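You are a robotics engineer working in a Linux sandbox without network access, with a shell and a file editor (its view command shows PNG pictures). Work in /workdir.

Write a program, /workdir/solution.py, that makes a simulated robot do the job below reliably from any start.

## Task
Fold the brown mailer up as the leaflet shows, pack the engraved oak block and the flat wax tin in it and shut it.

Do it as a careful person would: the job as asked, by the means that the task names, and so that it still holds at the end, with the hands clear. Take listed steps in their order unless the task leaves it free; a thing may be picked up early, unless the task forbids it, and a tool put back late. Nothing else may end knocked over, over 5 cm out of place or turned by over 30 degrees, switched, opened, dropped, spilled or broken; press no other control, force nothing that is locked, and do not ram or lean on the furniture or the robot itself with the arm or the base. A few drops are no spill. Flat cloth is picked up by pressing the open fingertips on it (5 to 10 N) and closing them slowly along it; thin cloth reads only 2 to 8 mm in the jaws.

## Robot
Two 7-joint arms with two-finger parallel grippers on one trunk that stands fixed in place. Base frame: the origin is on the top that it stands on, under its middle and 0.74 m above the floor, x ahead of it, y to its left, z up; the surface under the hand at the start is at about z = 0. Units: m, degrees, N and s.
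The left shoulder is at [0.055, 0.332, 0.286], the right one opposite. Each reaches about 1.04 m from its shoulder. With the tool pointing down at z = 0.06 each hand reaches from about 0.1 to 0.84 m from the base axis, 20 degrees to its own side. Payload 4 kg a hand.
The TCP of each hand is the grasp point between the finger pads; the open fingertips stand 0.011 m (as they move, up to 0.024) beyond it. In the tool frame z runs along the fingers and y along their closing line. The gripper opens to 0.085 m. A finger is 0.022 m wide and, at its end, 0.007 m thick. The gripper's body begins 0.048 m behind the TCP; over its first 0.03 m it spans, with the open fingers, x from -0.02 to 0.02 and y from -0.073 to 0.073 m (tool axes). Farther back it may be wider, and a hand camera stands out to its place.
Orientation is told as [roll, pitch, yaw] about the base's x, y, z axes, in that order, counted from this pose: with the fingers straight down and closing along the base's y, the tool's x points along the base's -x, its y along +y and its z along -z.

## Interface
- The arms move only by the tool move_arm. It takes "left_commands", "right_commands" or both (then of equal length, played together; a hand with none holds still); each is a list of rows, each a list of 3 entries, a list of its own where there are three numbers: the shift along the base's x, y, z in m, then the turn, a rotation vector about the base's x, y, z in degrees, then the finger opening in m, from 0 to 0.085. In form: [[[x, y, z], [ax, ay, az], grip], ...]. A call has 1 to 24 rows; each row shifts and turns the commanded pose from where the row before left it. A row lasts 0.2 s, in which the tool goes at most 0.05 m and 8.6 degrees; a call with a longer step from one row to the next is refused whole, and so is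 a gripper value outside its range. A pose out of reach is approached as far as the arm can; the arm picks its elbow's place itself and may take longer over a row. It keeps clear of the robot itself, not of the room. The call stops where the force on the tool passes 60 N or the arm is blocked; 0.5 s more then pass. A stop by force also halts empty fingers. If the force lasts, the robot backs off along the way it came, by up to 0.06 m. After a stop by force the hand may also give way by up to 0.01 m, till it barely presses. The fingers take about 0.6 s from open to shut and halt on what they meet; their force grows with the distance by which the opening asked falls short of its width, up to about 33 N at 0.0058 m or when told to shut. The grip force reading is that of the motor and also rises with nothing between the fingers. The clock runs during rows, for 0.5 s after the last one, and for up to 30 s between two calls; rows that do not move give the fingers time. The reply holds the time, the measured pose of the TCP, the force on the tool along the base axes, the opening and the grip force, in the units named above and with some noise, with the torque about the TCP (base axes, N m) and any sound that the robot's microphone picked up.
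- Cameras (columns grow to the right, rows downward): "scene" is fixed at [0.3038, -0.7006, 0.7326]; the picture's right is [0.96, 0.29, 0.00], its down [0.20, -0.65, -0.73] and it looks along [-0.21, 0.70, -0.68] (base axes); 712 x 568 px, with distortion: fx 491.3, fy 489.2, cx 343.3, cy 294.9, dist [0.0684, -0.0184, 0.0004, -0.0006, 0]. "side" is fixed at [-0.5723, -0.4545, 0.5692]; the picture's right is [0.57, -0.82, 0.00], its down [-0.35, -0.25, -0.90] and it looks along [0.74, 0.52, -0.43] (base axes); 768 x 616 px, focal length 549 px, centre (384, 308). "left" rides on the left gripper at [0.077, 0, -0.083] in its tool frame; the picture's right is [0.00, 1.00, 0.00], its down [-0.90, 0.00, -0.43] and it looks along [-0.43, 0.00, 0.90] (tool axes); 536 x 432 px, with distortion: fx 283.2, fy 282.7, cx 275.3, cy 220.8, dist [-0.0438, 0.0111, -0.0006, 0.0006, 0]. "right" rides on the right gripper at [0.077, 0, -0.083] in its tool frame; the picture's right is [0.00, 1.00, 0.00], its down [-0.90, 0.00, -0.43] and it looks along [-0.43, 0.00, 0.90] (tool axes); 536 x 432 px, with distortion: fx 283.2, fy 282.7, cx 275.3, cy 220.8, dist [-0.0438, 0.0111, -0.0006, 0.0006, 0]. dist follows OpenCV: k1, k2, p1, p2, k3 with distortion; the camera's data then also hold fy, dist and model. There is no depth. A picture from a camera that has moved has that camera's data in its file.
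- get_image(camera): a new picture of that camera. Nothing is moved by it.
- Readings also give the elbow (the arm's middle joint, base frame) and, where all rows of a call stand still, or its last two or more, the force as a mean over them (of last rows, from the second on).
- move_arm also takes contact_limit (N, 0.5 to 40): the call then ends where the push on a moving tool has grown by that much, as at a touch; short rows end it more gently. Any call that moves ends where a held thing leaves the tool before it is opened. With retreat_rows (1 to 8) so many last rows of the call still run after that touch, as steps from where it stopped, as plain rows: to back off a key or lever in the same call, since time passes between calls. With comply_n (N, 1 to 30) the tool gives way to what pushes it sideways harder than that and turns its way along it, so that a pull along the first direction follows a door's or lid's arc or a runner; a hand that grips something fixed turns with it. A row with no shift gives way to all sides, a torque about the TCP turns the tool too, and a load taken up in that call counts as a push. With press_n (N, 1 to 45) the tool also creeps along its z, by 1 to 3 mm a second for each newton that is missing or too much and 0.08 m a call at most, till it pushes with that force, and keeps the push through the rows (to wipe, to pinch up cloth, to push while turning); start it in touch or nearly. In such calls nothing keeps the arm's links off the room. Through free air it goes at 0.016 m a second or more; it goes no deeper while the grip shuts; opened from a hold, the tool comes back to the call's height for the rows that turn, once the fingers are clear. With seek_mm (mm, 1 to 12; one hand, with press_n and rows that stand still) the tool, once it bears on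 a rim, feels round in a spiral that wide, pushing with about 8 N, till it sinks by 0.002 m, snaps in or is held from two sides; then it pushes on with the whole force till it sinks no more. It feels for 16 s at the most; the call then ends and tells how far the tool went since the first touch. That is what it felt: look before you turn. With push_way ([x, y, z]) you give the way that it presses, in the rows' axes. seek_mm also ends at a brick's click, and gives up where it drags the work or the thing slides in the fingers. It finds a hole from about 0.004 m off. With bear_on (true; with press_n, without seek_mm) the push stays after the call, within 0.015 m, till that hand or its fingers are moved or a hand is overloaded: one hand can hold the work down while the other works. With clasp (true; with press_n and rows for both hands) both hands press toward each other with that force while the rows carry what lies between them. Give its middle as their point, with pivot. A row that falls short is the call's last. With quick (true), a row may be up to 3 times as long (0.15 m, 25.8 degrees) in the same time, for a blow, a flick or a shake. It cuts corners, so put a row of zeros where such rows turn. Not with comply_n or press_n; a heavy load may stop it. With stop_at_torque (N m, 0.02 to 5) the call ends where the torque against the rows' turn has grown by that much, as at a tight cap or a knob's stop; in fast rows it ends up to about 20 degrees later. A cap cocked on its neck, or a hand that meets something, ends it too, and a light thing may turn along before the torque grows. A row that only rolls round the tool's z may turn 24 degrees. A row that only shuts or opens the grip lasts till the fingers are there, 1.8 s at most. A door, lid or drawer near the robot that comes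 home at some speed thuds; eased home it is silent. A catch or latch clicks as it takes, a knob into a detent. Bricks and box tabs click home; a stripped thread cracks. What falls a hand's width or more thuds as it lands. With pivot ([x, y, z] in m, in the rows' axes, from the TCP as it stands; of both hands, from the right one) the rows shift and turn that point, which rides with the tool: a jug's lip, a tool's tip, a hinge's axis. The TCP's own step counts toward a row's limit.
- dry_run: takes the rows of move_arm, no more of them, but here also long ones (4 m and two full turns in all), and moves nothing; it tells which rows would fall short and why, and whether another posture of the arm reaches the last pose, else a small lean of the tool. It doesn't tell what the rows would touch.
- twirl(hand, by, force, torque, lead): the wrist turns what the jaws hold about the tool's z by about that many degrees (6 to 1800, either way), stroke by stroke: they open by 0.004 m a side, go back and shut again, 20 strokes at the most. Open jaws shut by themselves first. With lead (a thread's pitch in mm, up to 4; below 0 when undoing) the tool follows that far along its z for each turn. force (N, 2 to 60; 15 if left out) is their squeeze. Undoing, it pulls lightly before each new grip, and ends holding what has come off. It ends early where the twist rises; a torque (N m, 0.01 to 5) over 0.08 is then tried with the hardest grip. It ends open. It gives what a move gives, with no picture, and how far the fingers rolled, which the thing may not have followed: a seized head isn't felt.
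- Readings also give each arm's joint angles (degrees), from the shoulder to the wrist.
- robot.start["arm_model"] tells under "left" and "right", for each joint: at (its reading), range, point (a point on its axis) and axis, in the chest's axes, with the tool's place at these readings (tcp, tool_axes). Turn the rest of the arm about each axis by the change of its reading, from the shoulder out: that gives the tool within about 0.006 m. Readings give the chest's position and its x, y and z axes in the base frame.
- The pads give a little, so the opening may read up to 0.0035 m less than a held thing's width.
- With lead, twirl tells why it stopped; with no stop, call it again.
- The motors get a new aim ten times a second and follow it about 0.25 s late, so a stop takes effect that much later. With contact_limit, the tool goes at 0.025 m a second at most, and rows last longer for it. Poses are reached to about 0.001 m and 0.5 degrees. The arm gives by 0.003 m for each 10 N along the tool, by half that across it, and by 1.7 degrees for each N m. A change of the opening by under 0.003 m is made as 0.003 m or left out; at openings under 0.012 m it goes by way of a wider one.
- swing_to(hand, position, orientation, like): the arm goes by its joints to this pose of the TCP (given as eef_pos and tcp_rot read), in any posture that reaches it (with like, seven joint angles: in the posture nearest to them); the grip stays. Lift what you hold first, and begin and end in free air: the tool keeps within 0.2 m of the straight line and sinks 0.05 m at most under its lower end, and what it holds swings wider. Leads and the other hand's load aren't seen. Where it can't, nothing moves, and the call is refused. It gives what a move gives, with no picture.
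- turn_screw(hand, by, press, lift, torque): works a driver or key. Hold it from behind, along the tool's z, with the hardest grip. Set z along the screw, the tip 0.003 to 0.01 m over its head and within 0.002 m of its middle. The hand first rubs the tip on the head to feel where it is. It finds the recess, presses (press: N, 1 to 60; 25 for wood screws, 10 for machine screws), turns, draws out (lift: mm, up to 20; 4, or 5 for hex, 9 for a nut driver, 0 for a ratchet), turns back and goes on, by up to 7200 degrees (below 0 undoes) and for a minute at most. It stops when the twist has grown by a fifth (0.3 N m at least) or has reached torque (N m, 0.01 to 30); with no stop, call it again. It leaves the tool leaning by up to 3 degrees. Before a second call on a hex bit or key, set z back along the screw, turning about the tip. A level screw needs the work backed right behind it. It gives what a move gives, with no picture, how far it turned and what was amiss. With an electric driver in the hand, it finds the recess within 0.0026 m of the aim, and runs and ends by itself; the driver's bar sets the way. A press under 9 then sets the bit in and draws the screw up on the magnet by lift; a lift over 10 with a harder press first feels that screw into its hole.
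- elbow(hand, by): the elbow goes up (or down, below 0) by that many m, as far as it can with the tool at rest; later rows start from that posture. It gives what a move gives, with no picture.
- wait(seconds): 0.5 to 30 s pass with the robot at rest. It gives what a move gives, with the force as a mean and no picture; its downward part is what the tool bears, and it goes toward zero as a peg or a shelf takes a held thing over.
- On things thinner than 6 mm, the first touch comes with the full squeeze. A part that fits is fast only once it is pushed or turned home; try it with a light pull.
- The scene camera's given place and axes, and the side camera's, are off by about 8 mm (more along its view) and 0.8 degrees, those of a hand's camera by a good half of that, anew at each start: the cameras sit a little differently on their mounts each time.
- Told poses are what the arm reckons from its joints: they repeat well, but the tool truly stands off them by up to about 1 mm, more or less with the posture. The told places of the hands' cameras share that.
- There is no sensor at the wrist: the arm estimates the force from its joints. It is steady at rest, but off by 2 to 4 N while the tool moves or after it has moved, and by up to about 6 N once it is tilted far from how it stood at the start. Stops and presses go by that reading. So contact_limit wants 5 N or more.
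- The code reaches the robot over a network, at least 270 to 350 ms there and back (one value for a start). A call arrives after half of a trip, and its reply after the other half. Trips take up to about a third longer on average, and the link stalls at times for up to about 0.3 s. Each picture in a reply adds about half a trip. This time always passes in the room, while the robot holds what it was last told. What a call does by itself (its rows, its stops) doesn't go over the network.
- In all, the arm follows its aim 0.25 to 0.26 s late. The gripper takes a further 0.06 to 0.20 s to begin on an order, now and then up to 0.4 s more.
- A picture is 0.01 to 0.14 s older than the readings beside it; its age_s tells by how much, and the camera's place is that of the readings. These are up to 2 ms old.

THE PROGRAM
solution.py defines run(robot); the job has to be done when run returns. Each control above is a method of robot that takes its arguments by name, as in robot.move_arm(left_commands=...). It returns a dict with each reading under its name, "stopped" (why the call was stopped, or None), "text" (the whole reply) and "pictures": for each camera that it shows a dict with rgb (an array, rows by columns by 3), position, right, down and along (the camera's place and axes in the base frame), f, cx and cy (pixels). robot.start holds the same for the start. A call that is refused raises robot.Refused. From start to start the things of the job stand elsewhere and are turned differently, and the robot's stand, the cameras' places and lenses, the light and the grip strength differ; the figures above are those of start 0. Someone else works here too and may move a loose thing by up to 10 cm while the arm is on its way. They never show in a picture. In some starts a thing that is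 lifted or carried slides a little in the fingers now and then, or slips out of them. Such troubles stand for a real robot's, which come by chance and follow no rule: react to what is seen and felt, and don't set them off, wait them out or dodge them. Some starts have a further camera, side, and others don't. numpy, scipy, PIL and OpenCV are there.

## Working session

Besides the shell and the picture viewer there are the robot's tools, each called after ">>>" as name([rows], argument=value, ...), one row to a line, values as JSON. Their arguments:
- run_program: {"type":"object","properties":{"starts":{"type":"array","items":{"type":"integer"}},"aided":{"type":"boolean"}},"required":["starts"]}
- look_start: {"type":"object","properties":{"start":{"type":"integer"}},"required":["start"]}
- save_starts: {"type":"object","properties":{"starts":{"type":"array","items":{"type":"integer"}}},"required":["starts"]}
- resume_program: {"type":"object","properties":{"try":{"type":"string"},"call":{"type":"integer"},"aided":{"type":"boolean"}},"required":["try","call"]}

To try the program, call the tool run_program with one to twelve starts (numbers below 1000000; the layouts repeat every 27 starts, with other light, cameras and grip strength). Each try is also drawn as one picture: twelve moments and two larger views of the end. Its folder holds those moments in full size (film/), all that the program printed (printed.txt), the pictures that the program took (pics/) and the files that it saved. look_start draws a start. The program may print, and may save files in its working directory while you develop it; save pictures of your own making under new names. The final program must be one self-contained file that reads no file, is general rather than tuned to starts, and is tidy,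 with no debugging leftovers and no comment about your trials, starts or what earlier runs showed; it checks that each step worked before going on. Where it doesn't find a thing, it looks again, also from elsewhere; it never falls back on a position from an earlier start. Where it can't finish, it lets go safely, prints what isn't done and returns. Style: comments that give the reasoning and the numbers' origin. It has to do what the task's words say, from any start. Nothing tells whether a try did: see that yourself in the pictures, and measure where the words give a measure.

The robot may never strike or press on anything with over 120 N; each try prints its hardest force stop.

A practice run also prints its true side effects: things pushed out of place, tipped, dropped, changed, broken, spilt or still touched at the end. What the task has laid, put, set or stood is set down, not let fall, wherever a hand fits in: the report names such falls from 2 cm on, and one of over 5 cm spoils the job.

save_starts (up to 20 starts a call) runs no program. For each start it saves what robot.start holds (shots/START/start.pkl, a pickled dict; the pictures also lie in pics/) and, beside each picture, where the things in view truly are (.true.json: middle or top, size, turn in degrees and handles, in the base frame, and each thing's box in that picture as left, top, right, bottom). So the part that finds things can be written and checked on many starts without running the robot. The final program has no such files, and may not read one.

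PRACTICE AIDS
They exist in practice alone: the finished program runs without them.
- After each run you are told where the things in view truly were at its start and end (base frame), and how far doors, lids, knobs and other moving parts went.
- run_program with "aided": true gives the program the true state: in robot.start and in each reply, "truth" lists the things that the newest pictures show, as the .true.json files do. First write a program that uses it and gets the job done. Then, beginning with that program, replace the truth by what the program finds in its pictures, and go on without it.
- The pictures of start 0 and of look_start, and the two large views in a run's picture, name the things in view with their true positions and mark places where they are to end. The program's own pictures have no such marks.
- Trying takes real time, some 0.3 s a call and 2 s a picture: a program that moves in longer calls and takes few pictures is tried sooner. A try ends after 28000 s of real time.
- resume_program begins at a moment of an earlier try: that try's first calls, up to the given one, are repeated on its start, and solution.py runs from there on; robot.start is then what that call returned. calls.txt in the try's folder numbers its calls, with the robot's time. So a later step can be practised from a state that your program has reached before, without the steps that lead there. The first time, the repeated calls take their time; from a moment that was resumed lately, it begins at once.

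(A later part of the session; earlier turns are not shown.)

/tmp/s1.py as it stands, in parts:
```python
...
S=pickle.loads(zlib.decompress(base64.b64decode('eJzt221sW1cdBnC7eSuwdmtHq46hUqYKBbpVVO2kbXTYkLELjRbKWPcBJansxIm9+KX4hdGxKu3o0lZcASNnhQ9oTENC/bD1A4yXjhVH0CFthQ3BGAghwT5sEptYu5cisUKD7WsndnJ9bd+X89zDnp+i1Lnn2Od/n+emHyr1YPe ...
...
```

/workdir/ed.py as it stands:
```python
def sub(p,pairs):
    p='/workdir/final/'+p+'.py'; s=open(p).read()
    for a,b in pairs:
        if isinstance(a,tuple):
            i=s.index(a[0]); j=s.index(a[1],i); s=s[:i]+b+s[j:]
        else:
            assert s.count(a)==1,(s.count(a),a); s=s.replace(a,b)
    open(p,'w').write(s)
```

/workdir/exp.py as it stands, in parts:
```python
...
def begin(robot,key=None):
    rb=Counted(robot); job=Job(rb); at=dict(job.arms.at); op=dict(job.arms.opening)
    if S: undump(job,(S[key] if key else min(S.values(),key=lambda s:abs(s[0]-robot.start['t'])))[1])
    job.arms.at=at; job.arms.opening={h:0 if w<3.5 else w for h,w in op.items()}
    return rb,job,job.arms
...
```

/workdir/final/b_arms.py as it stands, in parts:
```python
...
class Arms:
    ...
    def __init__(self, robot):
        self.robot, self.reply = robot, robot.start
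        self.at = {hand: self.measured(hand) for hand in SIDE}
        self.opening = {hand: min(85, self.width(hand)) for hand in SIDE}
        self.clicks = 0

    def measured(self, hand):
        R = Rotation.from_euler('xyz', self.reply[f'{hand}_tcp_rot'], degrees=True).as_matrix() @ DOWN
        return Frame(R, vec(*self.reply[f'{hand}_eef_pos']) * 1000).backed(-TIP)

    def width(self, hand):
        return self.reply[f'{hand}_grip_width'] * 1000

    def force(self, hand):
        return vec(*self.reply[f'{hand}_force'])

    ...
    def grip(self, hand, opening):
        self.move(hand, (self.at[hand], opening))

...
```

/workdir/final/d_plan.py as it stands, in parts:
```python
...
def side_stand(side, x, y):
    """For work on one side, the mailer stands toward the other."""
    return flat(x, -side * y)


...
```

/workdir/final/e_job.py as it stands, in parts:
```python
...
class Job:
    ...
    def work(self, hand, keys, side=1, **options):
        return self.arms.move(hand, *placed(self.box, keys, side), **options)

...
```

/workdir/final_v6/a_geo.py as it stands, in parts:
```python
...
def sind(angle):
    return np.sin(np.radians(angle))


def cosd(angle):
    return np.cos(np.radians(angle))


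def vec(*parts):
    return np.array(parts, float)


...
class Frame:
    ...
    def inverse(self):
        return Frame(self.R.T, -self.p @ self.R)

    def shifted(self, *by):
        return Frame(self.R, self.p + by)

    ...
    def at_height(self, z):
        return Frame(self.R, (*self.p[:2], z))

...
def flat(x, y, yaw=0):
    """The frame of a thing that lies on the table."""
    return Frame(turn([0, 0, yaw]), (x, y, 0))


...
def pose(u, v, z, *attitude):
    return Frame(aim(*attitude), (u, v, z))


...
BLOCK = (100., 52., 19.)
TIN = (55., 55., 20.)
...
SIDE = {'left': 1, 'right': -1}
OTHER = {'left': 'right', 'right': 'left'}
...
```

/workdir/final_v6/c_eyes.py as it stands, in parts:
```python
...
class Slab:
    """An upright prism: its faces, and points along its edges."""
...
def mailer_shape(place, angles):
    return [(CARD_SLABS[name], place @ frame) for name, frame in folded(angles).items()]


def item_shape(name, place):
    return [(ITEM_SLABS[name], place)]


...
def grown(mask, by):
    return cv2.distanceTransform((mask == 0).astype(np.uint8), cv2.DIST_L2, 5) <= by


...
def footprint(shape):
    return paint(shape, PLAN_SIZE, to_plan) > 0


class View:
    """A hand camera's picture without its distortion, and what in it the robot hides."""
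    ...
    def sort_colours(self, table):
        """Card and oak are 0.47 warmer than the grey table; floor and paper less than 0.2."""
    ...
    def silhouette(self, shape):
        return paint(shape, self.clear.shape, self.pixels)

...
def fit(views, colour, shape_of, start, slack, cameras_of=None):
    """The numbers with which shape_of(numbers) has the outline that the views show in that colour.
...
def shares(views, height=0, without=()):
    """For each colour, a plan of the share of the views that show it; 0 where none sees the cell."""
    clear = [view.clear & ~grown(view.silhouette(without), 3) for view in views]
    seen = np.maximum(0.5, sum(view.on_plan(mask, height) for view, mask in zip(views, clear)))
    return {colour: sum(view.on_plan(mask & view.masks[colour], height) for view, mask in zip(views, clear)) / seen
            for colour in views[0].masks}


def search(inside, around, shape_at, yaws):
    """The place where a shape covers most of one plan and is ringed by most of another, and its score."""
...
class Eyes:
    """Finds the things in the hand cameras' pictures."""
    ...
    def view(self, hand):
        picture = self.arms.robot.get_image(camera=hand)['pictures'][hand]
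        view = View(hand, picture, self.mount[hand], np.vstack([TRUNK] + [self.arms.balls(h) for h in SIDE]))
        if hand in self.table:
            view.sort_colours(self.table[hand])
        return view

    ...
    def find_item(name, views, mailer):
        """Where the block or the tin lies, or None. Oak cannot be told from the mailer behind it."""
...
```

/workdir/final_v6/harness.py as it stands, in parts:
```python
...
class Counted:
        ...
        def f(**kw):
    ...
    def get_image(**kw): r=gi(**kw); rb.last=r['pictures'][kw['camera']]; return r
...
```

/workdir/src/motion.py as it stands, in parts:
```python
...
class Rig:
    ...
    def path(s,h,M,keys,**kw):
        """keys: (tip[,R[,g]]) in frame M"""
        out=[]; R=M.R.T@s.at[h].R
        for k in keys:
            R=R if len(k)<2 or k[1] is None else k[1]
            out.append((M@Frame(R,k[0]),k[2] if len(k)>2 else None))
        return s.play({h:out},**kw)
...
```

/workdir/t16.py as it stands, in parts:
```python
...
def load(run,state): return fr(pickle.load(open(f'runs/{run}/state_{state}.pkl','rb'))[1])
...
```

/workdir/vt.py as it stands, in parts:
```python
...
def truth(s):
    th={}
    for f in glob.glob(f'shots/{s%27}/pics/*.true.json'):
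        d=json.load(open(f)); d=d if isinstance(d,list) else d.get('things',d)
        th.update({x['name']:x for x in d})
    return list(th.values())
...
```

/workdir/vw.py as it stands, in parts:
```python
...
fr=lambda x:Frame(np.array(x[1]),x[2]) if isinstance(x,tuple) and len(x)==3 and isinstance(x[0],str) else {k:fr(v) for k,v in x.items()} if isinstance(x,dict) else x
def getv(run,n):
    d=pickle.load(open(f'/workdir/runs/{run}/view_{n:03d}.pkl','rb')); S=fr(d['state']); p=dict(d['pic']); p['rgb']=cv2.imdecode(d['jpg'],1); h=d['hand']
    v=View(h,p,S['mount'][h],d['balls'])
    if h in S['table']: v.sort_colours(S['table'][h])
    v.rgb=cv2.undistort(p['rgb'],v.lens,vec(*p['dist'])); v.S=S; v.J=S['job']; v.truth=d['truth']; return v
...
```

```bash
cd /workdir; cp -r final final_v7; cat > /tmp/p1.py <<'E'
import sys; sys.path.insert(0,'/workdir')
from ed import sub
sub('c_eyes',[
("""              'tin': Slab([TIN[0] / 2 * vec(cosd(a), sind(a)) for a in range(0, 360, 15)], TIN[2])}
""","""              'tin': Slab([TIN[0] / 2 * vec(cosd(a), sind(a)) for a in range(0, 360, 15)], TIN[2], bottom=14)}
"""),
("""    def __init__(self, outline, height):
        low = np.c_[np.array(outline, float), np.zeros(len(outline))]
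        high = low + (0, 0, height)
""","""    def __init__(self, outline, top, bottom=0):
        low, high = (np.c_[np.array(outline, float), np.full(len(outline), z)] for z in (bottom, top))
"""),
("""ITEM_SLABS = {'block'""","""# Of the tin only the green lid counts: its body is as grey as the table.
ITEM_SLABS = {'block'"""),
("""    clear = [view.clear & ~grown(view.silhouette(without), 3) for view in views]
""","""    # Nothing on the robot is green, so what is green lies in front of it.
    clear = [(view.clear | view.masks['green']) & ~grown(view.silhouette(without), 3) for view in views]
"""),
(("""        plan = shares(views, height=14""","""        return flat(*fit(views, colour"""),
"""        plan = shares(views, height=15, without=mailer if name == 'block' else ())
        place, score = search(plan[colour] - plan['bare'], plan['bare'] - 2 * plan[colour],
                              lambda at: item_shape(name, at), yaws)
        if score < 0.9:   # 1 for its colour and 1 for bare table all round; bare table alone makes 0
            return None
"""),
])
E
python3 /tmp/p1.py; cat > /tmp/v3.py <<'E'
import sys; sys.path.insert(0,'/workdir')
import vw
from vw import *
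from multiprocessing import Pool
cases=[(n,r,[c]) for n,r,c in pickle.load(open('/tmp/cases.pkl','rb'))]
for run in sorted(glob.glob('/workdir/runs/08[0-6]_*')):
    run=run.split('/')[-1]
    ns=sorted(int(f[-7:-4]) for f in glob.glob(f'/workdir/runs/{run}/view_*.pkl'))
    L=open(f'/workdir/runs/{run}/log.txt').read()
    if not L.startswith('== 0') or 'tin c17' not in L: continue
    for nm in('tin','block'): cases.append((nm,run,[n for n in ns if n<=17]))
def one(case):
    name,run,ns=case
    vs=[getv(run,n) for n in ns] if len(ns)==1 else None
    if vs is None:
        st=pickle.load(open(f'/workdir/runs/{run}/state_1.pkl','rb'))[1]; S=fr(st); vs=[]
        for n in ns:
            d=pickle.load(open(f'/workdir/runs/{run}/view_{n:03d}.pkl','rb')); p=dict(d['pic']); p['rgb']=cv2.imdecode(d['jpg'],1); h=d['hand']
            v=View(h,p,S['mount'][h],d['balls']); v.sort_colours(S['table'][h]); v.truth=d['truth']; v.J=S['job']; vs.append(v)
    v=vs[-1]; t=v.truth[2].get({'tin':'flat wax tin','block':'engraved oak block'}[name]); c=vec(*t['centre'])*1000
    M=mailer_shape(v.J['box'],v.J['angles'])
    colour, yaws = ('brown', range(0, 180, 6)) if name == 'block' else ('green', [0])
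    plan = shares(vs, height=15, without=M if name == 'block' else ())
    a,b=plan[colour] - plan['bare'], plan['bare'] - 2 * plan[colour]
    p,s=search(a,b,lambda at:item_shape(name,at),yaws)
    m=grown(footprint(item_shape(name,flat(*c[:2],t['yaw']))),8); a=a.copy(); a[m]=-1; b=b.copy(); b[m]=1
    p2,s2=search(a,b,lambda at:item_shape(name,at),yaws)
    r=Eyes.find_item(name,vs,M)
    return f"{name:5} {run} {ns[-1]} n{len(ns)} s={s:.2f} false={s2:.2f} err={r and np.round(r.p[:2]-c[:2],1)}",name,len(ns),s,s2,(np.linalg.norm(r.p[:2]-c[:2]) if r else -1)
with Pool(4) as P: R=P.map(one,cases)
for r in R:
    if r[3]<1.45 or r[4]>0.55 or r[5]>4.5 or r[5]<0: print(r[0])
print(len(R))
E
nproc; time python3 /tmp/v3.py
```

```text
2
block 085_start13 22 n1 s=1.90 false=0.88 err=[-2.  -3.9]
block 085_start13 272 n1 s=1.97 false=0.91 err=[-2.2 -2.6]
tin   085_start13 289 n1 s=1.87 false=0.63 err=[-2.9 -2. ]
block 085_start14 306 n1 s=1.99 false=0.59 err=[2.  0.4]
block 085_start16 277 n1 s=1.98 false=1.01 err=[-0.1  0.7]
block 085_start17 22 n1 s=1.98 false=0.68 err=[-0.4  2.5]
tin   085_start17 38 n1 s=1.96 false=0.61 err=[ 1.8 -0.7]
block 085_start17 288 n1 s=1.94 false=0.62 err=[-0.2  2.6]
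tin   085_start17 316 n1 s=1.84 false=0.60 err=[ 1.2 -1.2]
block 085_start3 22 n1 s=1.93 false=0.77 err=[-0.4 -0.5]
block 085_start3 289 n1 s=1.95 false=0.84 err=[ 0.4 -0.6]
tin   085_start3 306 n1 s=1.85 false=0.63 err=[ 0.3 -0.2]
tin   085_start9 22 n1 s=1.88 false=0.62 err=[ 1.3 -1.4]
block 085_start9 323 n1 s=1.94 false=0.69 err=[-0.1 -2.3]
tin   085_start9 340 n1 s=1.89 false=0.63 err=[ 0.6 -1.8]
block 086_start15 271 n1 s=1.94 false=0.76 err=[-0.9 -1.6]
tin   086_start15 288 n1 s=1.91 false=0.62 err=[-0.2 -0.5]
tin   086_start18 38 n1 s=1.83 false=0.68 err=[-0.8 -1.4]
block 086_start18 291 n1 s=1.98 false=0.60 err=[-1.3 -2.6]
tin   086_start18 308 n1 s=1.94 false=0.62 err=[-2.3 -1.7]
block 086_start19 22 n1 s=1.76 false=0.61 err=[-1.  -2.7]
tin   086_start19 38 n1 s=1.92 false=0.57 err=[ 0.3 -0.2]
tin   086_start19 72 n1 s=1.89 false=0.59 err=[0.1 0. ]
block 086_start19 325 n1 s=1.97 false=0.61 err=[-1.5 -0.9]
block 086_start20 422 n1 s=1.93 false=0.87 err=[-2.9 -0.1]
block 086_start22 22 n1 s=1.95 false=0.60 err=[-1.2 -2. ]
block 086_start22 323 n1 s=1.97 false=0.65 err=[ 0.  -1.4]
tin   086_start22 340 n1 s=1.93 false=0.62 err=[-1.8 -1.1]
block 086_start23 22 n1 s=1.97 false=1.06 err=[ 1.5 -2.7]
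block 086_start23 278 n1 s=1.94 false=0.61 err=[ 1.4 -1.5]
tin   086_start23 295 n1 s=1.92 false=0.61 err=[ 1.8 -1.9]
tin   086_start23 310 n1 s=1.86 false=0.62 err=[ 1.4 -1.7]
block 086_start24 22 n1 s=1.85 false=0.67 err=[1.  0.9]
tin   086_start24 40 n1 s=1.46 false=0.62 err=[1.2 0.1]
tin   086_start24 72 n1 s=1.88 false=0.60 err=[ 1.7 -0.2]
block 086_start24 346 n1 s=1.93 false=0.61 err=[1.5 0.5]
tin   086_start24 363 n1 s=1.85 false=0.64 err=[ 0.3 -0.9]
tin   086_start25 22 n1 s=1.72 false=0.64 err=[0.4 0.4]
block 086_start25 289 n1 s=1.81 false=0.62 err=[3.5 0.6]
block 086_start25 304 n1 s=1.94 false=0.85 err=[2.4 1. ]
tin   086_start25 321 n1 s=1.89 false=0.63 err=[2.  0.3]
tin   086_start26 22 n1 s=1.91 false=0.61 err=[-1.4 -2.7]
tin   086_start26 60 n1 s=0.43 false=0.50 err=None
tin   086_start26 65 n1 s=1.24 false=0.62 err=[ 0.9 -1.5]
block 086_start26 381 n1 s=1.92 false=0.61 err=[-1.3 -3.3]
tin   085_start13 17 n8 s=1.89 false=0.70 err=[-1.9 -1.8]
block 085_start13 17 n8 s=1.87 false=0.98 err=[-1.1 -2.5]
tin   085_start14 17 n8 s=1.88 false=0.70 err=[1.9 1.2]
block 085_start14 17 n8 s=1.94 false=0.98 err=[ 1.5 -0.6]
tin   085_start16 17 n8 s=1.75 false=0.72 err=[1.6 0.5]
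block 085_start16 17 n8 s=1.87 false=0.78 err=[-0.5  1.4]
tin   085_start17 17 n8 s=1.90 false=0.72 err=[0.6 1. ]
block 085_start17 17 n8 s=1.93 false=0.79 err=[-0.2  3.6]
tin   085_start3 17 n8 s=1.71 false=0.66 err=[3.  1.2]
block 085_start3 17 n8 s=1.82 false=1.04 err=[ 1.2 -0.7]
tin   085_start9 17 n8 s=1.85 false=0.67 err=[ 1.  -1.3]
block 085_start9 17 n8 s=1.89 false=0.80 err=[-0.6 -0.4]
tin   086_start15 17 n8 s=1.90 false=0.68 err=[ 2.3 -0.6]
block 086_start15 17 n8 s=1.88 false=1.03 err=[ 0.3 -3.1]
tin   086_start18 17 n8 s=1.90 false=0.66 err=[-1.  -0.5]
block 086_start18 17 n8 s=1.71 false=0.70 err=[-1.4 -0.4]
tin   086_start19 17 n8 s=1.87 false=0.69 err=[ 0.2 -0.3]
block 086_start19 17 n8 s=1.83 false=0.75 err=[-1.9  1.1]
tin   086_start20 17 n8 s=1.88 false=0.68 err=[-1.5  0.2]
block 086_start20 17 n8 s=1.82 false=0.76 err=[-1.6  0.3]
tin   086_start22 17 n8 s=1.72 false=0.71 err=[-1.2  2.5]
block 086_start22 17 n8 s=1.92 false=0.96 err=[-1.3  0.1]
tin   086_start23 17 n8 s=1.91 false=0.70 err=[ 1.5 -0.4]
block 086_start23 17 n8 s=1.87 false=0.92 err=[ 1.3 -1.4]
tin   086_start24 17 n8 s=1.50 false=0.60 err=[ 2.  -0.4]
block 086_start24 17 n8 s=1.72 false=0.77 err=[1.5 0.6]
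tin   086_start25 17 n8 s=1.87 false=0.70 err=[ 2.4 -0.4]
block 086_start25 17 n8 s=1.79 false=0.78 err=[1.9 1.6]
tin   086_start26 17 n8 s=1.88 false=0.69 err=[-1.2 -1.4]
block 086_start26 17 n8 s=1.88 false=0.70 err=[-1.7 -3.2]
89
real	0m24.704s
user	0m45.201s
sys	0m0.949s
```

```bash
cd /workdir; cat > /tmp/p2.py <<'E'
import sys; sys.path.insert(0,'/workdir')
from ed import sub
sub('c_eyes',[("if score < 0.9: ","if score < 1.15: ")])
sub('d_plan',[("ITEM_HOVER = 110.","ITEM_RADIUS = {'block': np.hypot(*BLOCK[:2]) / 2, 'tin': TIN[0] / 2}\nITEM_HOVER = 110."),
("ITEM_WIDTH[name] + 7, np.linalg.norm(ITEM_SLABS[name].corners[0])","ITEM_WIDTH[name] + 7, ITEM_RADIUS[name]")])
sub('e_job',[("np.linalg.norm(ITEM_SLABS[name].corners[0]) + 12","ITEM_RADIUS[name] + 12")])
E
python3 /tmp/p2.py; cat exp.py; cat x1.py; sed -n '/== 7/,/== 9/p' runs/086_start22/log.txt;  sed -n '/== 7/,/== 9/p' runs/086_start20/log.txt
```

```text
"""exp.py file.py [run:viewcall]: builds solution.py from the parts + an experiment's run(); S = state saved at that view"""
import sys,pickle,zlib,base64,glob,ast
src='\n\n'.join(open(f'/workdir/final/{f}.py').read() for f in('a_geo','b_arms','c_eyes','d_plan','e_job','dbg'))+'\nRESUME={};LAST=NSTEPS=99;MAXTROUBLE=0\n'+open('/workdir/final/harness.py').read()
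S={}
for a in sys.argv[2:]:
    r,k=a.split(':'); d=sorted(glob.glob(f'/workdir/runs/{r}*'))[0]; S[a]=pickle.load(open(f'{d}/state_{k}.pkl','rb'))
src+=f"\nS=pickle.loads(zlib.decompress(base64.b64decode({base64.b64encode(zlib.compress(pickle.dumps(S))).decode()!r})))\n"+'''
def begin(robot,key=None):
    rb=Counted(robot); job=Job(rb); at=dict(job.arms.at); op=dict(job.arms.opening)
    if S: undump(job,(S[key] if key else min(S.values(),key=lambda s:abs(s[0]-robot.start['t'])))[1])
    job.arms.at=at; job.arms.opening={h:0 if w<3.5 else w for h,w in op.items()}
    return rb,job,job.arms
def tr(rb,tag='',cam='scene'):
    rb.get_image(camera=cam); print('TRUE',tag,rb.truth.M and fm(rb.truth.M),fa(rb.truth.new)); return rb.truth.M
def trace(rb,job,cams=('scene',),every=1,only=None):
    a=job.arms; play=a.play; n=[0]
    def play2(plan,step=35,**o):
        N=len(next(iter(plan.values()))); ok=True
        for i in range(0,N,every):
            ok=play({h:k[i:i+every] for h,k in plan.items()},step,**o); n[0]+=1; new={}
            rep=a.reply
            for c in cams: r=rb.get_image(camera=c); new.update(rb.truth.new); cv2.imwrite(f'k{n[0]:02d}_{c}.png',np.uint8(r['pictures'][c]['rgb'])[...,::-1])
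            M=rb.truth.M or job.box
            LOG(n[0],f'c{rb.n}',*[f"{h[0]}{np.round(M.inverse()(a.measured(h).p)).astype(int)} F{np.round(M.R.T@vec(*rep[h+'_force'])).astype(int)} g{a.width(h):.0f}" for h in SIDE if a.at[h].p[2]<270],fm(M),fa(new,[k for k in sorted(new) if abs(new[k])>2 and (not only or any(x in k for x in only))] or ['-']))
            if not ok: break
        return ok
    a.play=play2
'''+open(sys.argv[1]).read()
ast.parse(src); open('/workdir/solution.py','w').write(src)
def run(robot):
    rb,job,a=begin(robot); job.box=flat(232,66,0); job.holder=None; a.opening={h:85 for h in SIDE}
    job.doubts=[[dict(zip(['right outer','right top','right inner'],x)) for x in ROLL_STAGES]]
    job.take_stock(); print(fm(job.box),fa(job.angles))
    sl=job.side_look
    def sl2(*x): sl(*x); print(fm(job.box),fa(job.angles)); trace(rb,job,('left','scene'),only=('right','back'))
    job.side_look=sl2
    try: job.roll_wall('right')
    except Trouble as e: print(e)
== 7 roll the right wall over call 195 t 566.4
 >carry c195 (232.0,66.0,0.0)
 look r 0s  c200 t576 (232.0,66.7,0.0) front=89 back=84 lid=-42 | err(-0.6,-0.3,0.0) true 
   call 214 move_arm: stopped in row 5 (right hand): the held thing left the tool; the commanded pose is now the measured one []
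   call 217 force {'left': array([ 2. , -0.4,  3. ]), 'right': array([ 1.6, -1. , 35.2])}
   call 218 force {'left': array([2. , 0. , 3.1]), 'right': array([ 2.2, -1. , 35.2])}
   call 221 force {'left': array([ 3.3, -1. ,  1.7]), 'right': array([ 1.2, -1.2, 33.6])}
   call 222 force {'left': array([ 3.2, -0.9,  1.7]), 'right': array([ 1.4, -0.9, 33.1])}
   call 225 force {'left': array([2.2, 2.3, 2.6]), 'right': array([-0.5, -4.5, 32.7])}
   call 226 force {'left': array([2.2, 2.7, 2.2]), 'right': array([ 0.4, -5. , 32.3])}
!! trouble at call 228 
 look  1s [ro=49 rt=40 ri=68|ro=0 rt=48 ri=65] [front=78|front=90] [back=84|back=82] [lid=-42|lid=-40] c239 t669 (232.2,67.5,-0.1) front=78 back=84 lid=-42 | err(-2.3,0.6,-0.1) true rt=48 ri=65
 >pinch c239 left [-61.4  45.    5. ] 90
 look lr 1s  c243 t679 (233.6,68.3,-0.5) front=75 back=85 lid=-41 | err(-0.8,1.5,-0.5) true front=74 ro=50 back=84
 >carry c246 (232.0,66.0,0.0)
 look r 0s  c250 t697 (232.0,63.8,0.0) front=90 back=84 lid=-42 | err(-0.5,-0.2,0.0) true front=90 rfe=87
   call 260 force {'left': array([ 1.6, -2. ,  0.4]), 'right': array([-0.5, -0.8, 32.9])}
   call 261 force {'left': array([ 1.4, -1.9,  0.4]), 'right': array([-0.2, -0.9, 32.6])}
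   call 264 move_arm: None ['heard: click, click']
== 8 roll the left wall over call 267 t 743.6
 >pinch c267 right [-61.4 -45.    5. ] -90
 look rl 0s  c278 t776 (231.1,63.4,0.2) lid=-41 | err(-1.6,-0.7,0.2) true rfe=90 ro=90 rt=86 ri=93 back=88 rbe=90
 >carry c281 (232.0,-66.0,0.0)
 look l 0s  c285 t796 (232.0,-65.3,-0.0) lid=-41 | err(0.8,0.3,-0.0) true 
   call 299 move_arm: stopped in row 5 (left hand): the held thing left the tool; the commanded pose is now the measured one []
   call 302 force {'left': array([ 0.3, -0.4, 38. ]), 'right': array([2.9, 1.5, 0.3])}
   call 303 force {'left': array([ 0.5, -0.1, 37.6]), 'right': array([2.8, 1.3, 0.4])}
   call 306 move_arm: stopped in row 8 (left hand): the held thing left the tool; the commanded pose is now the measured one ['heard: click, click']
== 9 pack the block call 310 t 851.5
== 7 roll the right wall over call 249 t 741.4
 >carry c249 (232.0,66.0,0.0)
 look r 0s  c254 t750 (232.0,65.8,-0.0) front=89 back=84 lid=-38 | err(0.2,0.6,-0.0) true 
!! trouble at call 281 
 look  1s [ro=49 rt=40 ri=68|ro=0 rt=51 ri=63] [front=78|front=90] [back=84|back=83] [lid=-36|lid=-40] c292 t843 (229.3,65.6,-0.0) front=78 back=84 lid=-36 | err(-2.7,0.2,-0.0) true ri=63 rt=51
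 >pinch c292 left [-61.4  45.    5. ] 90
 look lr 0s  c296 t853 (230.1,65.0,-0.1) front=78 back=84 lid=-38 | err(-1.5,-0.2,-0.1) true ro=51 front=78
 >carry c299 (232.0,66.0,0.0)
 look r 0s  c303 t871 (232.0,68.5,-0.0) front=90 back=84 lid=-40 | err(0.2,1.6,-0.0) true rfe=87 front=90
   call 310 move_arm: stopped in row 2 (right hand): the held thing left the tool; the commanded pose is now the measured one []
   call 318 move_arm: stopped in row 7 (right hand): the held thing left the tool; the commanded pose is now the measured one []
   call 319 move_arm: None ['heard: click, click']
== 8 roll the left wall over call 322 t 921.4
 >pinch c322 right [-61.4 -45.    5. ] -90
 look rl 0s  c333 t947 (229.5,67.6,-0.1) lid=-40 | err(-2.0,0.5,-0.1) true back=88 rbe=90 ri=90 ro=90 rt=89 rfe=90
 >carry c336 (232.0,-66.0,0.0)
 look l 0s  c340 t967 (232.0,-67.8,0.0) lid=-40 | err(-0.6,-0.8,0.0) true 
   call 354 move_arm: stopped in row 5 (left hand): the held thing left the tool; the commanded pose is now the measured one []
   call 357 force {'left': array([-2. ,  2.2, 34.5]), 'right': array([ 2.9,  0.2, -2.3])}
   call 358 force {'left': array([-2. ,  2.3, 34. ]), 'right': array([ 3. , -0.1, -2.4])}
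   call 361 force {'left': array([-2.4,  0.7, 32.4]), 'right': array([ 0.9,  0.4, -2.1])}
!! trouble at call 368 
 look  1s [lo=49 lt=40 li=68|lo=0 lt=53 li=63] [lid=-42|lid=-40] c379 t1060 (232.7,-68.1,-0.5) lid=-42 | err(-2.1,-1.2,0.5) true lt=53 li=63
 >pinch c379 right [-61.4 -45.    5. ] -90
 look rl 0s  c383 t1070 (232.6,-66.4,-0.7) lid=-40 | err(-2.1,0.3,0.3) true lfe=87
 >carry c386 (232.0,-66.0,0.0)
 look l 0s  c390 t1088 (232.0,-68.0,-0.0) lid=-41 | err(-0.8,-2.5,-0.0) true 
   call 398 move_arm: stopped in row 5 (left hand): the held thing left the tool; the commanded pose is now the measured one []
   call 401 force {'left': array([-1.7,  5.3, 35.8]), 'right': array([-0.3, -2.8,  0.3])}
   call 402 force {'left': array([-1.4,  5.2, 35.2]), 'right': array([-0.4, -3. ,  0.3])}
   call 405 move_arm: stopped in row 4 (left hand): the held thing left the tool; the commanded pose is now the measured one []
   call 406 move_arm: None ['heard: click, click']
== 9 pack the block call 409 t 1137.7
```

```bash
cd /workdir; for r in runs/085_* runs/086_*; do echo $r; sed -n '/== 7/,/== 9/p' $r/log.txt | grep -v carry | grep "look\|heard\|force\|trouble" | cut -c1-150; done | head -150
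```

```text
runs/085_start13
 look r 0s  c199 t570 (232.0,66.1,-0.0) front=89 back=81 lid=-40 | err(-0.2,-1.9,-0.0) true 
   call 216 move_arm: None ['heard: click, click']
 look rl 0s  c230 t642 (229.5,65.3,-0.2) lid=-40 | err(-2.0,-2.5,-0.2) true rfe=90 ro=90 rt=89 back=88 rbe=90 ri=91
 look l 0s  c237 t661 (232.0,-65.8,-0.0) lid=-40 | err(-0.4,-2.8,-0.0) true 
   call 254 move_arm: stopped in row 9 (left hand): the held thing left the tool; the commanded pose is now the measured one ['heard: click, click']
   call 256 force {'left': array([-4. , -0.6, 34.1]), 'right': array([-2. , -0.3,  0.7])}
   call 257 force {'left': array([-4.2, -0.1, 33.2]), 'right': array([-2. , -0.2,  0.4])}
runs/085_start14
 look r 0s  c235 t664 (232.0,65.7,-0.0) front=89 back=82 lid=-34 | err(-0.4,-0.3,-0.0) true 
   call 251 move_arm: stopped in row 13 (right hand): the held thing left the tool; the commanded pose is now the measured one ['heard: click, click']
 look rl 0s  c266 t735 (233.2,66.9,0.2) lid=-39 | err(0.7,0.4,0.2) true rfe=90 ro=90 rt=91 ri=89 rbe=90 back=88
 look l 0s  c273 t754 (232.0,-64.9,0.0) lid=-39 | err(0.8,2.1,0.0) true 
   call 290 move_arm: None ['heard: click, click']
runs/085_start16
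 look r 0s  c201 t577 (232.0,65.6,0.0) front=90 back=83 lid=-41 | err(0.8,0.4,0.0) true 
   call 219 move_arm: None ['heard: click, click']
 look rl 0s  c233 t645 (231.1,65.8,0.2) lid=-41 | err(-0.4,0.5,0.2) true back=88 rbe=90 ri=90 rt=90 ro=90 rfe=90
 look l 0s  c240 t664 (232.0,-65.2,-0.0) lid=-40 | err(0.6,0.2,-0.0) true 
   call 257 force {'left': array([-3.1,  1.1, 32.5]), 'right': array([ 1.5,  3.4, -0.8])}
   call 258 force {'left': array([-2.7,  1.2, 32.4]), 'right': array([ 0.9,  3.3, -0.8])}
   call 261 move_arm: None ['heard: click, click']
runs/085_start17
 look r 0s  c214 t602 (232.0,66.1,-0.0) front=89 back=78 lid=-29 | err(0.4,1.1,-0.0) true 
   call 233 force {'left': array([ 0.8, -0.9,  0.1]), 'right': array([-4.1, -2.9, 32.2])}
   call 234 wait: None ['heard: click, click']
 look rl 0s  c247 t676 (232.4,66.8,0.1) lid=-30 | err(-1.3,1.3,0.1) true back=88 ri=93 rt=87 rbe=90 ro=90 rfe=90
 look l 0s  c254 t696 (232.0,-64.4,0.0) lid=-31 | err(-0.4,2.0,0.0) true 
   call 271 move_arm: stopped in row 9 (left hand): the held thing left the tool; the commanded pose is now the measured one ['heard: click, click']
runs/085_start3
 look r 0s  c216 t623 (232.0,66.3,-0.0) front=89 back=82 lid=-39 | err(-0.6,0.9,-0.0) true 
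   call 232 move_arm: stopped in row 9 (right hand): the held thing left the tool; the commanded pose is now the measured one ['heard: click, click']
 look rl 0s  c247 t693 (233.5,66.8,-0.2) lid=-40 | err(2.0,0.8,-0.2) true rfe=90 back=88 ri=91 rt=88 ro=90 rbe=90
 look l 0s  c254 t713 (232.0,-66.0,0.0) lid=-40 | err(0.6,0.4,0.0) true 
   call 272 move_arm: stopped in row 5 (left hand): the held thing left the tool; the commanded pose is now the measured one ['heard: click, click']
runs/085_start9
 look r 0s  c243 t722 (232.0,65.5,-0.0) front=89 back=84 lid=-42 | err(0.8,-1.7,-0.0) true 
   call 260 force {'left': array([-2.4, -2.7,  1.3]), 'right': array([-3.1, -2.2, 35.7])}
   call 261 force {'left': array([-2.7, -2.7,  0.6]), 'right': array([-3., -2., 33.])}
   call 265 move_arm: None ['heard: click, click']
 look rl 0s  c279 t804 (231.5,62.7,0.2) lid=-41 | err(-1.2,-1.8,0.2) true back=88 rbe=90 ri=91 ro=90 rt=89 rfe=90
 look l 0s  c286 t825 (232.0,-64.5,-0.0) lid=-41 | err(0.2,-1.5,-0.0) true 
   call 303 move_arm: stopped in row 7 (left hand): the held thing left the tool; the commanded pose is now the measured one ['heard: click, click']
runs/086_start15
 look r 0s  c200 t570 (232.0,65.8,0.0) front=89 back=81 lid=-39 | err(0.2,-0.2,0.0) true 
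   call 216 move_arm: stopped in row 7 (right hand): the held thing left the tool; the commanded pose is now the measured one ['heard: click, click']
 look rl 0s  c231 t640 (232.4,65.6,0.0) lid=-40 | err(0.9,-0.4,0.0) true rfe=90 ri=89 rt=90 back=88 ro=90 rbe=90
 look l 0s  c238 t660 (232.0,-68.6,0.0) lid=-39 | err(-0.2,-2.8,0.0) true 
   call 254 move_arm: stopped in row 4 (left hand): the held thing left the tool; the commanded pose is now the measured one ['heard: click, click']
runs/086_start18
 look r 0s  c216 t630 (232.0,65.0,-0.0) front=88 back=81 lid=-37 | err(0.2,1.6,-0.0) true 
   call 237 move_arm: None ['heard: click, click']
 look rl 0s  c251 t710 (230.7,65.7,0.3) lid=-39 | err(-1.5,1.4,0.3) true back=88 rbe=90 ri=92 rt=88 ro=90 rfe=90
 look l 0s  c258 t729 (232.0,-67.2,-0.0) lid=-40 | err(-0.8,-1.0,-0.0) true 
   call 274 move_arm: stopped in row 9 (left hand): the held thing left the tool; the commanded pose is now the measured one ['heard: click, click']
runs/086_start19
 look r 0s  c249 t717 (232.0,65.9,-0.0) front=90 back=84 lid=-39 | err(0.8,0.7,-0.0) true 
   call 267 move_arm: None ['heard: click, click']
 look rl 0s  c281 t787 (233.2,66.6,1.2) lid=-40 | err(-1.3,0.6,0.2) true back=88 ri=90 rbe=90 rt=89 ro=90 rfe=90
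 look l 0s  c288 t807 (232.0,-66.6,0.0) lid=-40 | err(-0.8,-0.6,0.0) true 
   call 304 force {'left': array([-4. , -1.3, 32.4]), 'right': array([ 2.5,  2.6, -1. ])}
   call 305 force {'left': array([-3.8, -1.4, 32.4]), 'right': array([ 2.4,  2.6, -0.7])}
   call 308 move_arm: stopped in row 10 (left hand): the held thing left the tool; the commanded pose is now the measured one ['heard: click, click']
runs/086_start20
 look r 0s  c254 t750 (232.0,65.8,-0.0) front=89 back=84 lid=-38 | err(0.2,0.6,-0.0) true 
!! trouble at call 281 
 look  1s [ro=49 rt=40 ri=68|ro=0 rt=51 ri=63] [front=78|front=90] [back=84|back=83] [lid=-36|lid=-40] c292 t843 (229.3,65.6,-0.0) front=78 back=84 li
 look lr 0s  c296 t853 (230.1,65.0,-0.1) front=78 back=84 lid=-38 | err(-1.5,-0.2,-0.1) true ro=51 front=78
 look r 0s  c303 t871 (232.0,68.5,-0.0) front=90 back=84 lid=-40 | err(0.2,1.6,-0.0) true rfe=87 front=90
   call 319 move_arm: None ['heard: click, click']
 look rl 0s  c333 t947 (229.5,67.6,-0.1) lid=-40 | err(-2.0,0.5,-0.1) true back=88 rbe=90 ri=90 ro=90 rt=89 rfe=90
 look l 0s  c340 t967 (232.0,-67.8,0.0) lid=-40 | err(-0.6,-0.8,0.0) true 
   call 357 force {'left': array([-2. ,  2.2, 34.5]), 'right': array([ 2.9,  0.2, -2.3])}
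   call 358 force {'left': array([-2. ,  2.3, 34. ]), 'right': array([ 3. , -0.1, -2.4])}
   call 361 force {'left': array([-2.4,  0.7, 32.4]), 'right': array([ 0.9,  0.4, -2.1])}
!! trouble at call 368 
 look  1s [lo=49 lt=40 li=68|lo=0 lt=53 li=63] [lid=-42|lid=-40] c379 t1060 (232.7,-68.1,-0.5) lid=-42 | err(-2.1,-1.2,0.5) true lt=53 li=63
 look rl 0s  c383 t1070 (232.6,-66.4,-0.7) lid=-40 | err(-2.1,0.3,0.3) true lfe=87
 look l 0s  c390 t1088 (232.0,-68.0,-0.0) lid=-41 | err(-0.8,-2.5,-0.0) true 
   call 401 force {'left': array([-1.7,  5.3, 35.8]), 'right': array([-0.3, -2.8,  0.3])}
   call 402 force {'left': array([-1.4,  5.2, 35.2]), 'right': array([-0.4, -3. ,  0.3])}
   call 406 move_arm: None ['heard: click, click']
runs/086_start22
 look r 0s  c200 t576 (232.0,66.7,0.0) front=89 back=84 lid=-42 | err(-0.6,-0.3,0.0) true 
   call 217 force {'left': array([ 2. , -0.4,  3. ]), 'right': array([ 1.6, -1. , 35.2])}
   call 218 force {'left': array([2. , 0. , 3.1]), 'right': array([ 2.2, -1. , 35.2])}
   call 221 force {'left': array([ 3.3, -1. ,  1.7]), 'right': array([ 1.2, -1.2, 33.6])}
   call 222 force {'left': array([ 3.2, -0.9,  1.7]), 'right': array([ 1.4, -0.9, 33.1])}
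   call 225 force {'left': array([2.2, 2.3, 2.6]), 'right': array([-0.5, -4.5, 32.7])}
   call 226 force {'left': array([2.2, 2.7, 2.2]), 'right': array([ 0.4, -5. , 32.3])}
!! trouble at call 228 
 look  1s [ro=49 rt=40 ri=68|ro=0 rt=48 ri=65] [front=78|front=90] [back=84|back=82] [lid=-42|lid=-40] c239 t669 (232.2,67.5,-0.1) front=78 back=84 li
 look lr 1s  c243 t679 (233.6,68.3,-0.5) front=75 back=85 lid=-41 | err(-0.8,1.5,-0.5) true front=74 ro=50 back=84
 look r 0s  c250 t697 (232.0,63.8,0.0) front=90 back=84 lid=-42 | err(-0.5,-0.2,0.0) true front=90 rfe=87
   call 260 force {'left': array([ 1.6, -2. ,  0.4]), 'right': array([-0.5, -0.8, 32.9])}
   call 261 force {'left': array([ 1.4, -1.9,  0.4]), 'right': array([-0.2, -0.9, 32.6])}
   call 264 move_arm: None ['heard: click, click']
 look rl 0s  c278 t776 (231.1,63.4,0.2) lid=-41 | err(-1.6,-0.7,0.2) true rfe=90 ro=90 rt=86 ri=93 back=88 rbe=90
 look l 0s  c285 t796 (232.0,-65.3,-0.0) lid=-41 | err(0.8,0.3,-0.0) true 
   call 302 force {'left': array([ 0.3, -0.4, 38. ]), 'right': array([2.9, 1.5, 0.3])}
   call 303 force {'left': array([ 0.5, -0.1, 37.6]), 'right': array([2.8, 1.3, 0.4])}
   call 306 move_arm: stopped in row 8 (left hand): the held thing left the tool; the commanded pose is now the measured one ['heard: click, click']
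runs/086_start23
 look r 0s  c199 t565 (232.0,66.2,-0.0) front=89 back=77 lid=-41 | err(0.2,-1.8,-0.0) true 
   call 217 move_arm: None ['heard: click, click']
 look rl 0s  c233 t643 (232.2,65.5,0.1) lid=-41 | err(0.5,-1.5,0.1) true rfe=90 ro=90 rt=85 back=88 rbe=90 ri=94
 look l 0s  c240 t663 (232.0,-64.9,-0.0) lid=-40 | err(-0.2,-0.9,-0.0) true 
   call 257 force {'left': array([-1.4,  0.6, 34.3]), 'right': array([-0.5,  1. ,  1.2])}
   call 258 force {'left': array([-0.7,  0.7, 33.9]), 'right': array([-0.7,  0.7,  1.2])}
   call 261 move_arm: stopped in row 11 (left hand): the held thing left the tool; the commanded pose is now the measured one ['heard: click, click']
runs/086_start24
 look r 0s  c266 t774 (232.0,66.4,-0.0) front=89 back=82 lid=-38 | err(0.4,0.0,-0.0) true 
   call 282 force {'left': array([ 3.1, -2.9, -1.3]), 'right': array([-1.5,  0.2, 32. ])}
   call 287 move_arm: None ['heard: click, click']
 look rl 0s  c301 t855 (232.5,65.5,-0.4) lid=-40 | err(2.0,0.2,-0.4) true back=88 rbe=90 ri=92 rt=88 ro=90 rfe=90
 look l 0s  c308 t875 (232.0,-64.5,0.0) lid=-39 | err(0.4,0.1,0.0) true 
   call 325 force {'left': array([-4.3,  0.6, 33. ]), 'right': array([ 0.9,  1. , -0.2])}
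   call 329 move_arm: stopped in row 7 (left hand): the held thing left the tool; the commanded pose is now the measured one ['heard: click, click']
runs/086_start25
 look r 0s  c217 t642 (232.0,66.0,0.0) front=89 back=83 lid=-40 | err(1.4,0.2,0.0) true 
   call 234 move_arm: stopped in row 9 (right hand): the held thing left the tool; the commanded pose is now the measured one ['heard: click, click']
 look rl 0s  c249 t714 (233.5,66.0,0.4) lid=-40 | err(2.0,-0.0,0.4) true back=88 rbe=90 ri=90 ro=90 rt=90 rfe=90
 look l 0s  c256 t734 (232.0,-64.9,0.0) lid=-40 | err(0.4,0.7,0.0) true 
   call 273 move_arm: None ['heard: click, click']
runs/086_start26
 look r 0s  c301 t896 (232.0,66.8,0.0) front=89 back=83 lid=-40 | err(-0.4,-1.4,0.0) true 
   call 318 move_arm: None ['heard: click, click']
 look rl 0s  c332 t966 (229.8,65.7,-0.1) lid=-40 | err(-2.4,-2.4,-0.1) true back=88 rbe=90 ri=89 rt=90 ro=90 rfe=90
 look l 0s  c339 t985 (232.0,-64.8,0.0) lid=-38 | err(-0.4,-1.4,0.0) true 
   call 356 force {'left': array([ 0.2,  3.4, 38. ]), 'right': array([ 0.3, -2. , -2.8])}
   call 357 force {'left': array([ 3.3,  1.3, 33.9]), 'right': array([-0.8, -1.5, -1.5])}
   call 360 force {'left': array([ 1.8,  0.7, 33.9]), 'right': array([ 1. , -0.9, -2.3])}
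   call 361 force {'left': array([ 1.7,  0.9, 33.3]), 'right': array([ 1.2, -1. , -2.3])}
   call 364 move_arm: stopped in row 10 (left hand): the held thing left the tool; the commanded pose is now the measured one ['heard: click, click']
```

```bash
cd /workdir; sed -n 205,229p runs/086_start22/calls.txt | cut -c1-220; cat final/dbg.py; sed -n 262,281p runs/086_start20/calls.txt | cut -c1-120
```

```text
205 589.8 s move_arm
206 591.6 s move_arm
207 595.4 s move_arm
208 597.1 s move_arm
209 598.7 s move_arm
210 600.1 s move_arm
211 601.4 s move_arm
212 602.9 s move_arm
213 604.1 s move_arm
214 606.5 s move_arm
215 607.5 s move_arm
216 609.0 s move_arm
217 613.7 s move_arm
218 616.5 s wait
219 618.7 s move_arm
220 620.3 s move_arm
221 624.0 s move_arm
222 626.9 s wait
223 629.1 s move_arm
224 630.7 s move_arm
225 634.3 s move_arm
226 637.2 s wait
227 639.2 s move_arm
228 641.0 s move_arm
229 643.2 s move_arm
np.set_printoptions(suppress=True,precision=1,linewidth=200)
SHORT={'front wall':'front','back wall':'back','lid':'lid','tuck flap':'tuck'}
for a in SIDE:
    for k,v in(('front ear','front ear'),('back ear','back ear'),('outer wall','outer'),('wall top','top'),('inner wall','inner'),('lid wing','wing')): SHORT[a+' '+k]=a+' '+v
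class Truth:
    def __init__(s,robot): s.robot=robot; s.ang={}; s.things={}; s.M=None
    def take(s,lst):
        th={x['name']:x for x in lst}; s.things.update(th); s.new={}
        for k,x in th.items():
            if 'now' in x and k[13:] in SHORT: s.new[SHORT[k[13:]]]=x['now']
        s.ang.update(s.new); m=th.get('brown mailer')
        if m:
            yaw=m['yaw']+90; c=vec(*m['centre'])*1000
            A=[(0,0)];B=[c[:2]]
            for k,x in th.items():
                if 'pivot' in x and k[13:] in('left outer wall','right outer wall','back wall','front wall'):
                    A.append(PANELS[SHORT[k[13:]]][1]); B.append(vec(*x['pivot'][:2])*1000)
            A=np.array(A,float);B=np.array(B)
            s.M=flat(*(B-A@turn([0,0,yaw])[:2,:2].T).mean(0),yaw)
        return s.M
    def __call__(s,cam='scene'): return s.take(s.robot.get_image(camera=cam)['truth'])
def fm(M): return f'({M.p[0]:.1f},{M.p[1]:.1f},{M.yaw:.1f})'
def st(arms,M,h,tag=''):
    r=arms.reply; T=arms.measured(h)
    print(tag,h[0],r['t'],M.inverse()(T.p),'F',M.R.T@vec(*r[h+'_force']),'g',round(arms.width(h),1),'q',[round(x) for x in r[h+'_joint angles']],r['stopped'] or '')
262 772.2 s move_arm
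263 773.9 s move_arm
264 775.3 s move_arm
265 776.6 s move_arm
266 778.0 s move_arm
267 779.4 s move_arm
268 781.3 s move_arm
269 782.9 s move_arm
270 787.0 s move_arm
271 789.9 s wait
272 792.2 s move_arm
273 793.7 s move_arm
274 797.4 s move_arm
275 800.2 s wait
276 801.9 s move_arm
277 803.6 s move_arm
278 808.1 s move_arm
279 811.0 s wait
280 813.1 s move_arm
281 815.0 s move_arm
```

```bash
cd /workdir; cat > x1.py <<'E'
def run(robot):
    rb,job,a=begin(robot); hand='right' if robot.start['right_eef_pos'][1]<0.0 and robot.start['left_grip_width']<0.005 else 'left'
    side=SIDE[hand]; job.box=side_stand(side,232,66)
    job.box=flat(232,{606:66.7,779:65.8}.get(int(robot.start['t']),66*-side)); job.holder=OTHER[hand]
    def show(tag):
        new={}
        for c in ('scene',OTHER[hand]):
            rep=a.reply; r=rb.get_image(camera=c); new.update(rb.truth.new); show.n+=1
            cv2.imwrite(f'k{show.n:02d}_{c}.png',np.uint8(r['pictures'][c]['rgb'])[...,::-1])
        M=rb.truth.M
        print(tag,np.round(M.inverse()(a.measured(hand).p),1),'F',np.round(M.R.T@a.force(hand)),'g',round(a.width(hand),1),a.reply[hand+'_grip_force'],a.clicks,' '.join(f'{k[-9:]}={x:.1f}' for k,x in new.items() if (hand in k and 'wing' not in k) or k in('back','front')))
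    show.n=0; show('start')
    for shift in (0,2):
        astride = pose(30, 100 + shift, 28, -28, 0, 0)
        job.work(hand, [(astride.shifted(0, -3, 0), 18)], side, step=8); show('18')
        job.work(hand, [(astride, 9)], side); show('9')
        for z in (15,8,1):
            job.work(hand, [astride.at_height(z)], side, step=2); show(z)
        if a.clicks: break
        if shift==0:
            for op in (6,3,0):
                a.grip(hand,op); show(f'g{op}')
                if a.clicks: return
E
python3 exp.py x1.py
```

```text
(no output)
```

>>> resume_program(try="086_start22", call=214, aided=true)

```text
start 22: the program ran to its end; ended at 628 s after 23 calls; force stops 0; side effects: sample mailer front is still touched; sample mailer right side is still touched; sample mailer right roll is still touched; sample mailer right inner is still touched; picture: runs/087_start22/film.png
truly, at the start (base frame, m): brown mailer middle [0.141, 0.12, 0.002], turned 96.0 degrees; engraved oak block middle [0.015, -0.143, 0.01], turned 27.0 degrees; brown mailer inside top [0.137, 0.12, 0.003], turned 96.0 degrees; flat wax tin middle [0.287, 0.48, 0.01], turned 11.0 degrees; brown mailer left front ear middle [0.248, 0.003, 0.002], turned to -0.0 degrees (shut 90.0, open 0.0); brown mailer front wall middle [0.235, 0.13, 0.002], turned to 0.0 degrees (shut 90.0, open 0.0); brown mailer left outer wall middle [0.156, -0.016, 0.002], turned to 0.0 degrees (shut 90.0, open 0.0); brown mailer left wall top middle [0.159, -0.053, 0.002], turned to 0.0 degrees (shut 90.0, open 0.0); brown mailer left inner wall middle [0.163, -0.089, 0.002], turned to 0.0 degrees (shut 90.0, open 0.0); brown mailer right front ear middle [0.221, 0.257, 0.002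], turned to -0.0 degrees (shut 90.0, open 0.0); brown mailer left back ear middle [0.061, -0.016, 0.002], turned to 0.0 degrees (shut 90.0, open 0.0); brown mailer right outer wall middle [0.127, 0.256, 0.002], turned to 0.0 degrees (shut 90.0, open 0.0); brown mailer back wall middle [0.047, 0.11, 0.002], turned to -0.0 degrees (shut 90.0, open 0.0); brown mailer right inner wall middle [0.119, 0.329, 0.002], turned to 0.0 degrees (shut 90.0, open 0.0); brown mailer right wall top middle [0.123, 0.293, 0.002], turned to 0.0 degrees (shut 90.0, open 0.0)
truly, at the end (base frame, m): brown mailer middle [0.233, 0.067, 0.002], turned -90.0 degrees; engraved oak block middle [0.16, 0.569, 0.01], turned 45.0 degrees; brown mailer inside top [0.237, 0.067, 0.003], turned -90.0 degrees; flat wax tin middle [0.287, 0.48, 0.01], turned 11.0 degrees; brown mailer right outer wall middle [0.233, -0.037, 0.035], turned to 89.7 degrees (shut 90.0, open 0.0); brown mailer right inner wall middle [0.233, -0.031, 0.036], turned to 91.6 degrees (shut 90.0, open 0.0); brown mailer right back ear middle [0.268, -0.034, 0.035], turned to 89.5 degrees (shut 90.0, open 0.0); brown mailer right wall top middle [0.233, -0.034, 0.069], turned to 88.8 degrees (shut 90.0, open 0.0); brown mailer front wall middle [0.171, 0.066, 0.035], turned to 89.8 degrees (shut 90.0, open 0.0); brown mailer right front ear middle [0.199, -0.034, 0.034], turned to 89.6 degrees (shut 90.0, open 0.0); brown mailer left front ear middle [0.199, 0.17, 0.035], turned to 82.8 degrees (shut 90.0, open 0.0); brown mailer back wall middle [0.296, 0.067, 0.036], turned to 87.8 degrees (shut 90.0, open 0.0); brown mailer left outer wall middle [0.233, 0.204, 0.003], turned to 0.3 degrees (shut 90.0, open 0.0); brown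 mailer left back ear middle [0.268, 0.171, 0.036], turned to 80.9 degrees (shut 90.0, open 0.0); brown mailer right lid wing middle [0.338, -0.051, 0.113], turned to 0.1 degrees (shut 90.0, open 0.0); brown mailer left wall top middle [0.233, 0.24, 0.003], turned to -0.0 degrees (shut 90.0, open 0.0)
truly, parts that move: brown mailer left front ear turns from 90 (shut) to 0 (open) degrees: -0 at the start, -0 to 144.4 on the way, 82.8 at the end; brown mailer front wall turns from 90 (shut) to 0 (open) degrees: 0 at the start, 0 to 129.1 on the way, 89.8 at the end; brown mailer left outer wall turns from 90 (shut) to 0 (open) degrees: 0 at the start, 0 to 1.4 on the way, 0.3 at the end; brown mailer left wall top turns from 90 (shut) to 0 (open) degrees: 0 at the start, 0 to 0 on the way, -0 at the end; brown mailer left inner wall turns from 90 (shut) to 0 (open) degrees: 0 at the start, 0 to 0 on the way, -0 at the end; brown mailer right front ear turns from 90 (shut) to 0 (open) degrees: -0 at the start, -0 to 144.6 on the way, 89.6 at the end; brown mailer left back ear turns from 90 (shut) to 0 (open) degrees: 0 at the start, -77.6 to 143.7 on the way, 80.9 at the end; brown mailer right outer wall turns from 90 (shut) to 0 (open) degrees: 0 at the start, -1.3 to 90.4 on the way, 89.7 at the end
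start [ 29.  -95.7  29.4] F [2. 3. 1.] g 18.9 0.1 0 ght inner=88.3 ght outer=89.1  back ear=89.4 right top=79.9 front=89.5 front ear=89.5 back=83.7
18 [ 28.3 -95.8  28.4] F [4. 2. 2.] g 19.2 1.1 0 ght inner=88.2 ght outer=89.1  back ear=89.4 right top=80.4 front=89.5 front ear=89.5 back=83.7
9 [ 28.7 -98.5  28.7] F [3. 3. 5.] g 12.9 9.6 0 ght inner=106.0 ght outer=89.7  back ear=89.5 right top=69.9 front=89.6 front ear=89.6 back=83.7
15 [ 28.2 -98.9  17.3] F [-0.  1. 12.] g 11.1 6.7 0 ght inner=108.8 ght outer=89.9  back ear=89.6 right top=69.5 front=89.5 front ear=89.6 back=83.6
8 [ 28.5 -99.2  13.2] F [ 1.  0. 22.] g 10.8 5.4 0 ght outer=89.9 ght inner=109.2  back ear=89.6 right top=69.4 front=89.5 front ear=89.6 back=83.6
1 [ 27.8 -99.4  12.2] F [ 0. -1. 40.] g 10.8 5.8 0 ght outer=89.9 ght inner=109.2  back ear=89.6 right top=69.5 front=89.5 front ear=89.6 back=83.6
g6 [ 27.6 -99.4  12. ] F [ 1. -1. 42.] g 10.8 14.6 0 ght outer=89.9 ght inner=109.3  back ear=89.6 right top=69.5 front=89.5 front ear=89.6 back=83.6
g3 [  27.5 -100.1    9.9] F [ 1. -2. 35.] g 9.6 16.4 2 ght outer=89.6 ght inner=92.2  back ear=89.5 right top=88.2 front=89.9 front ear=89.6 back=87.7
```

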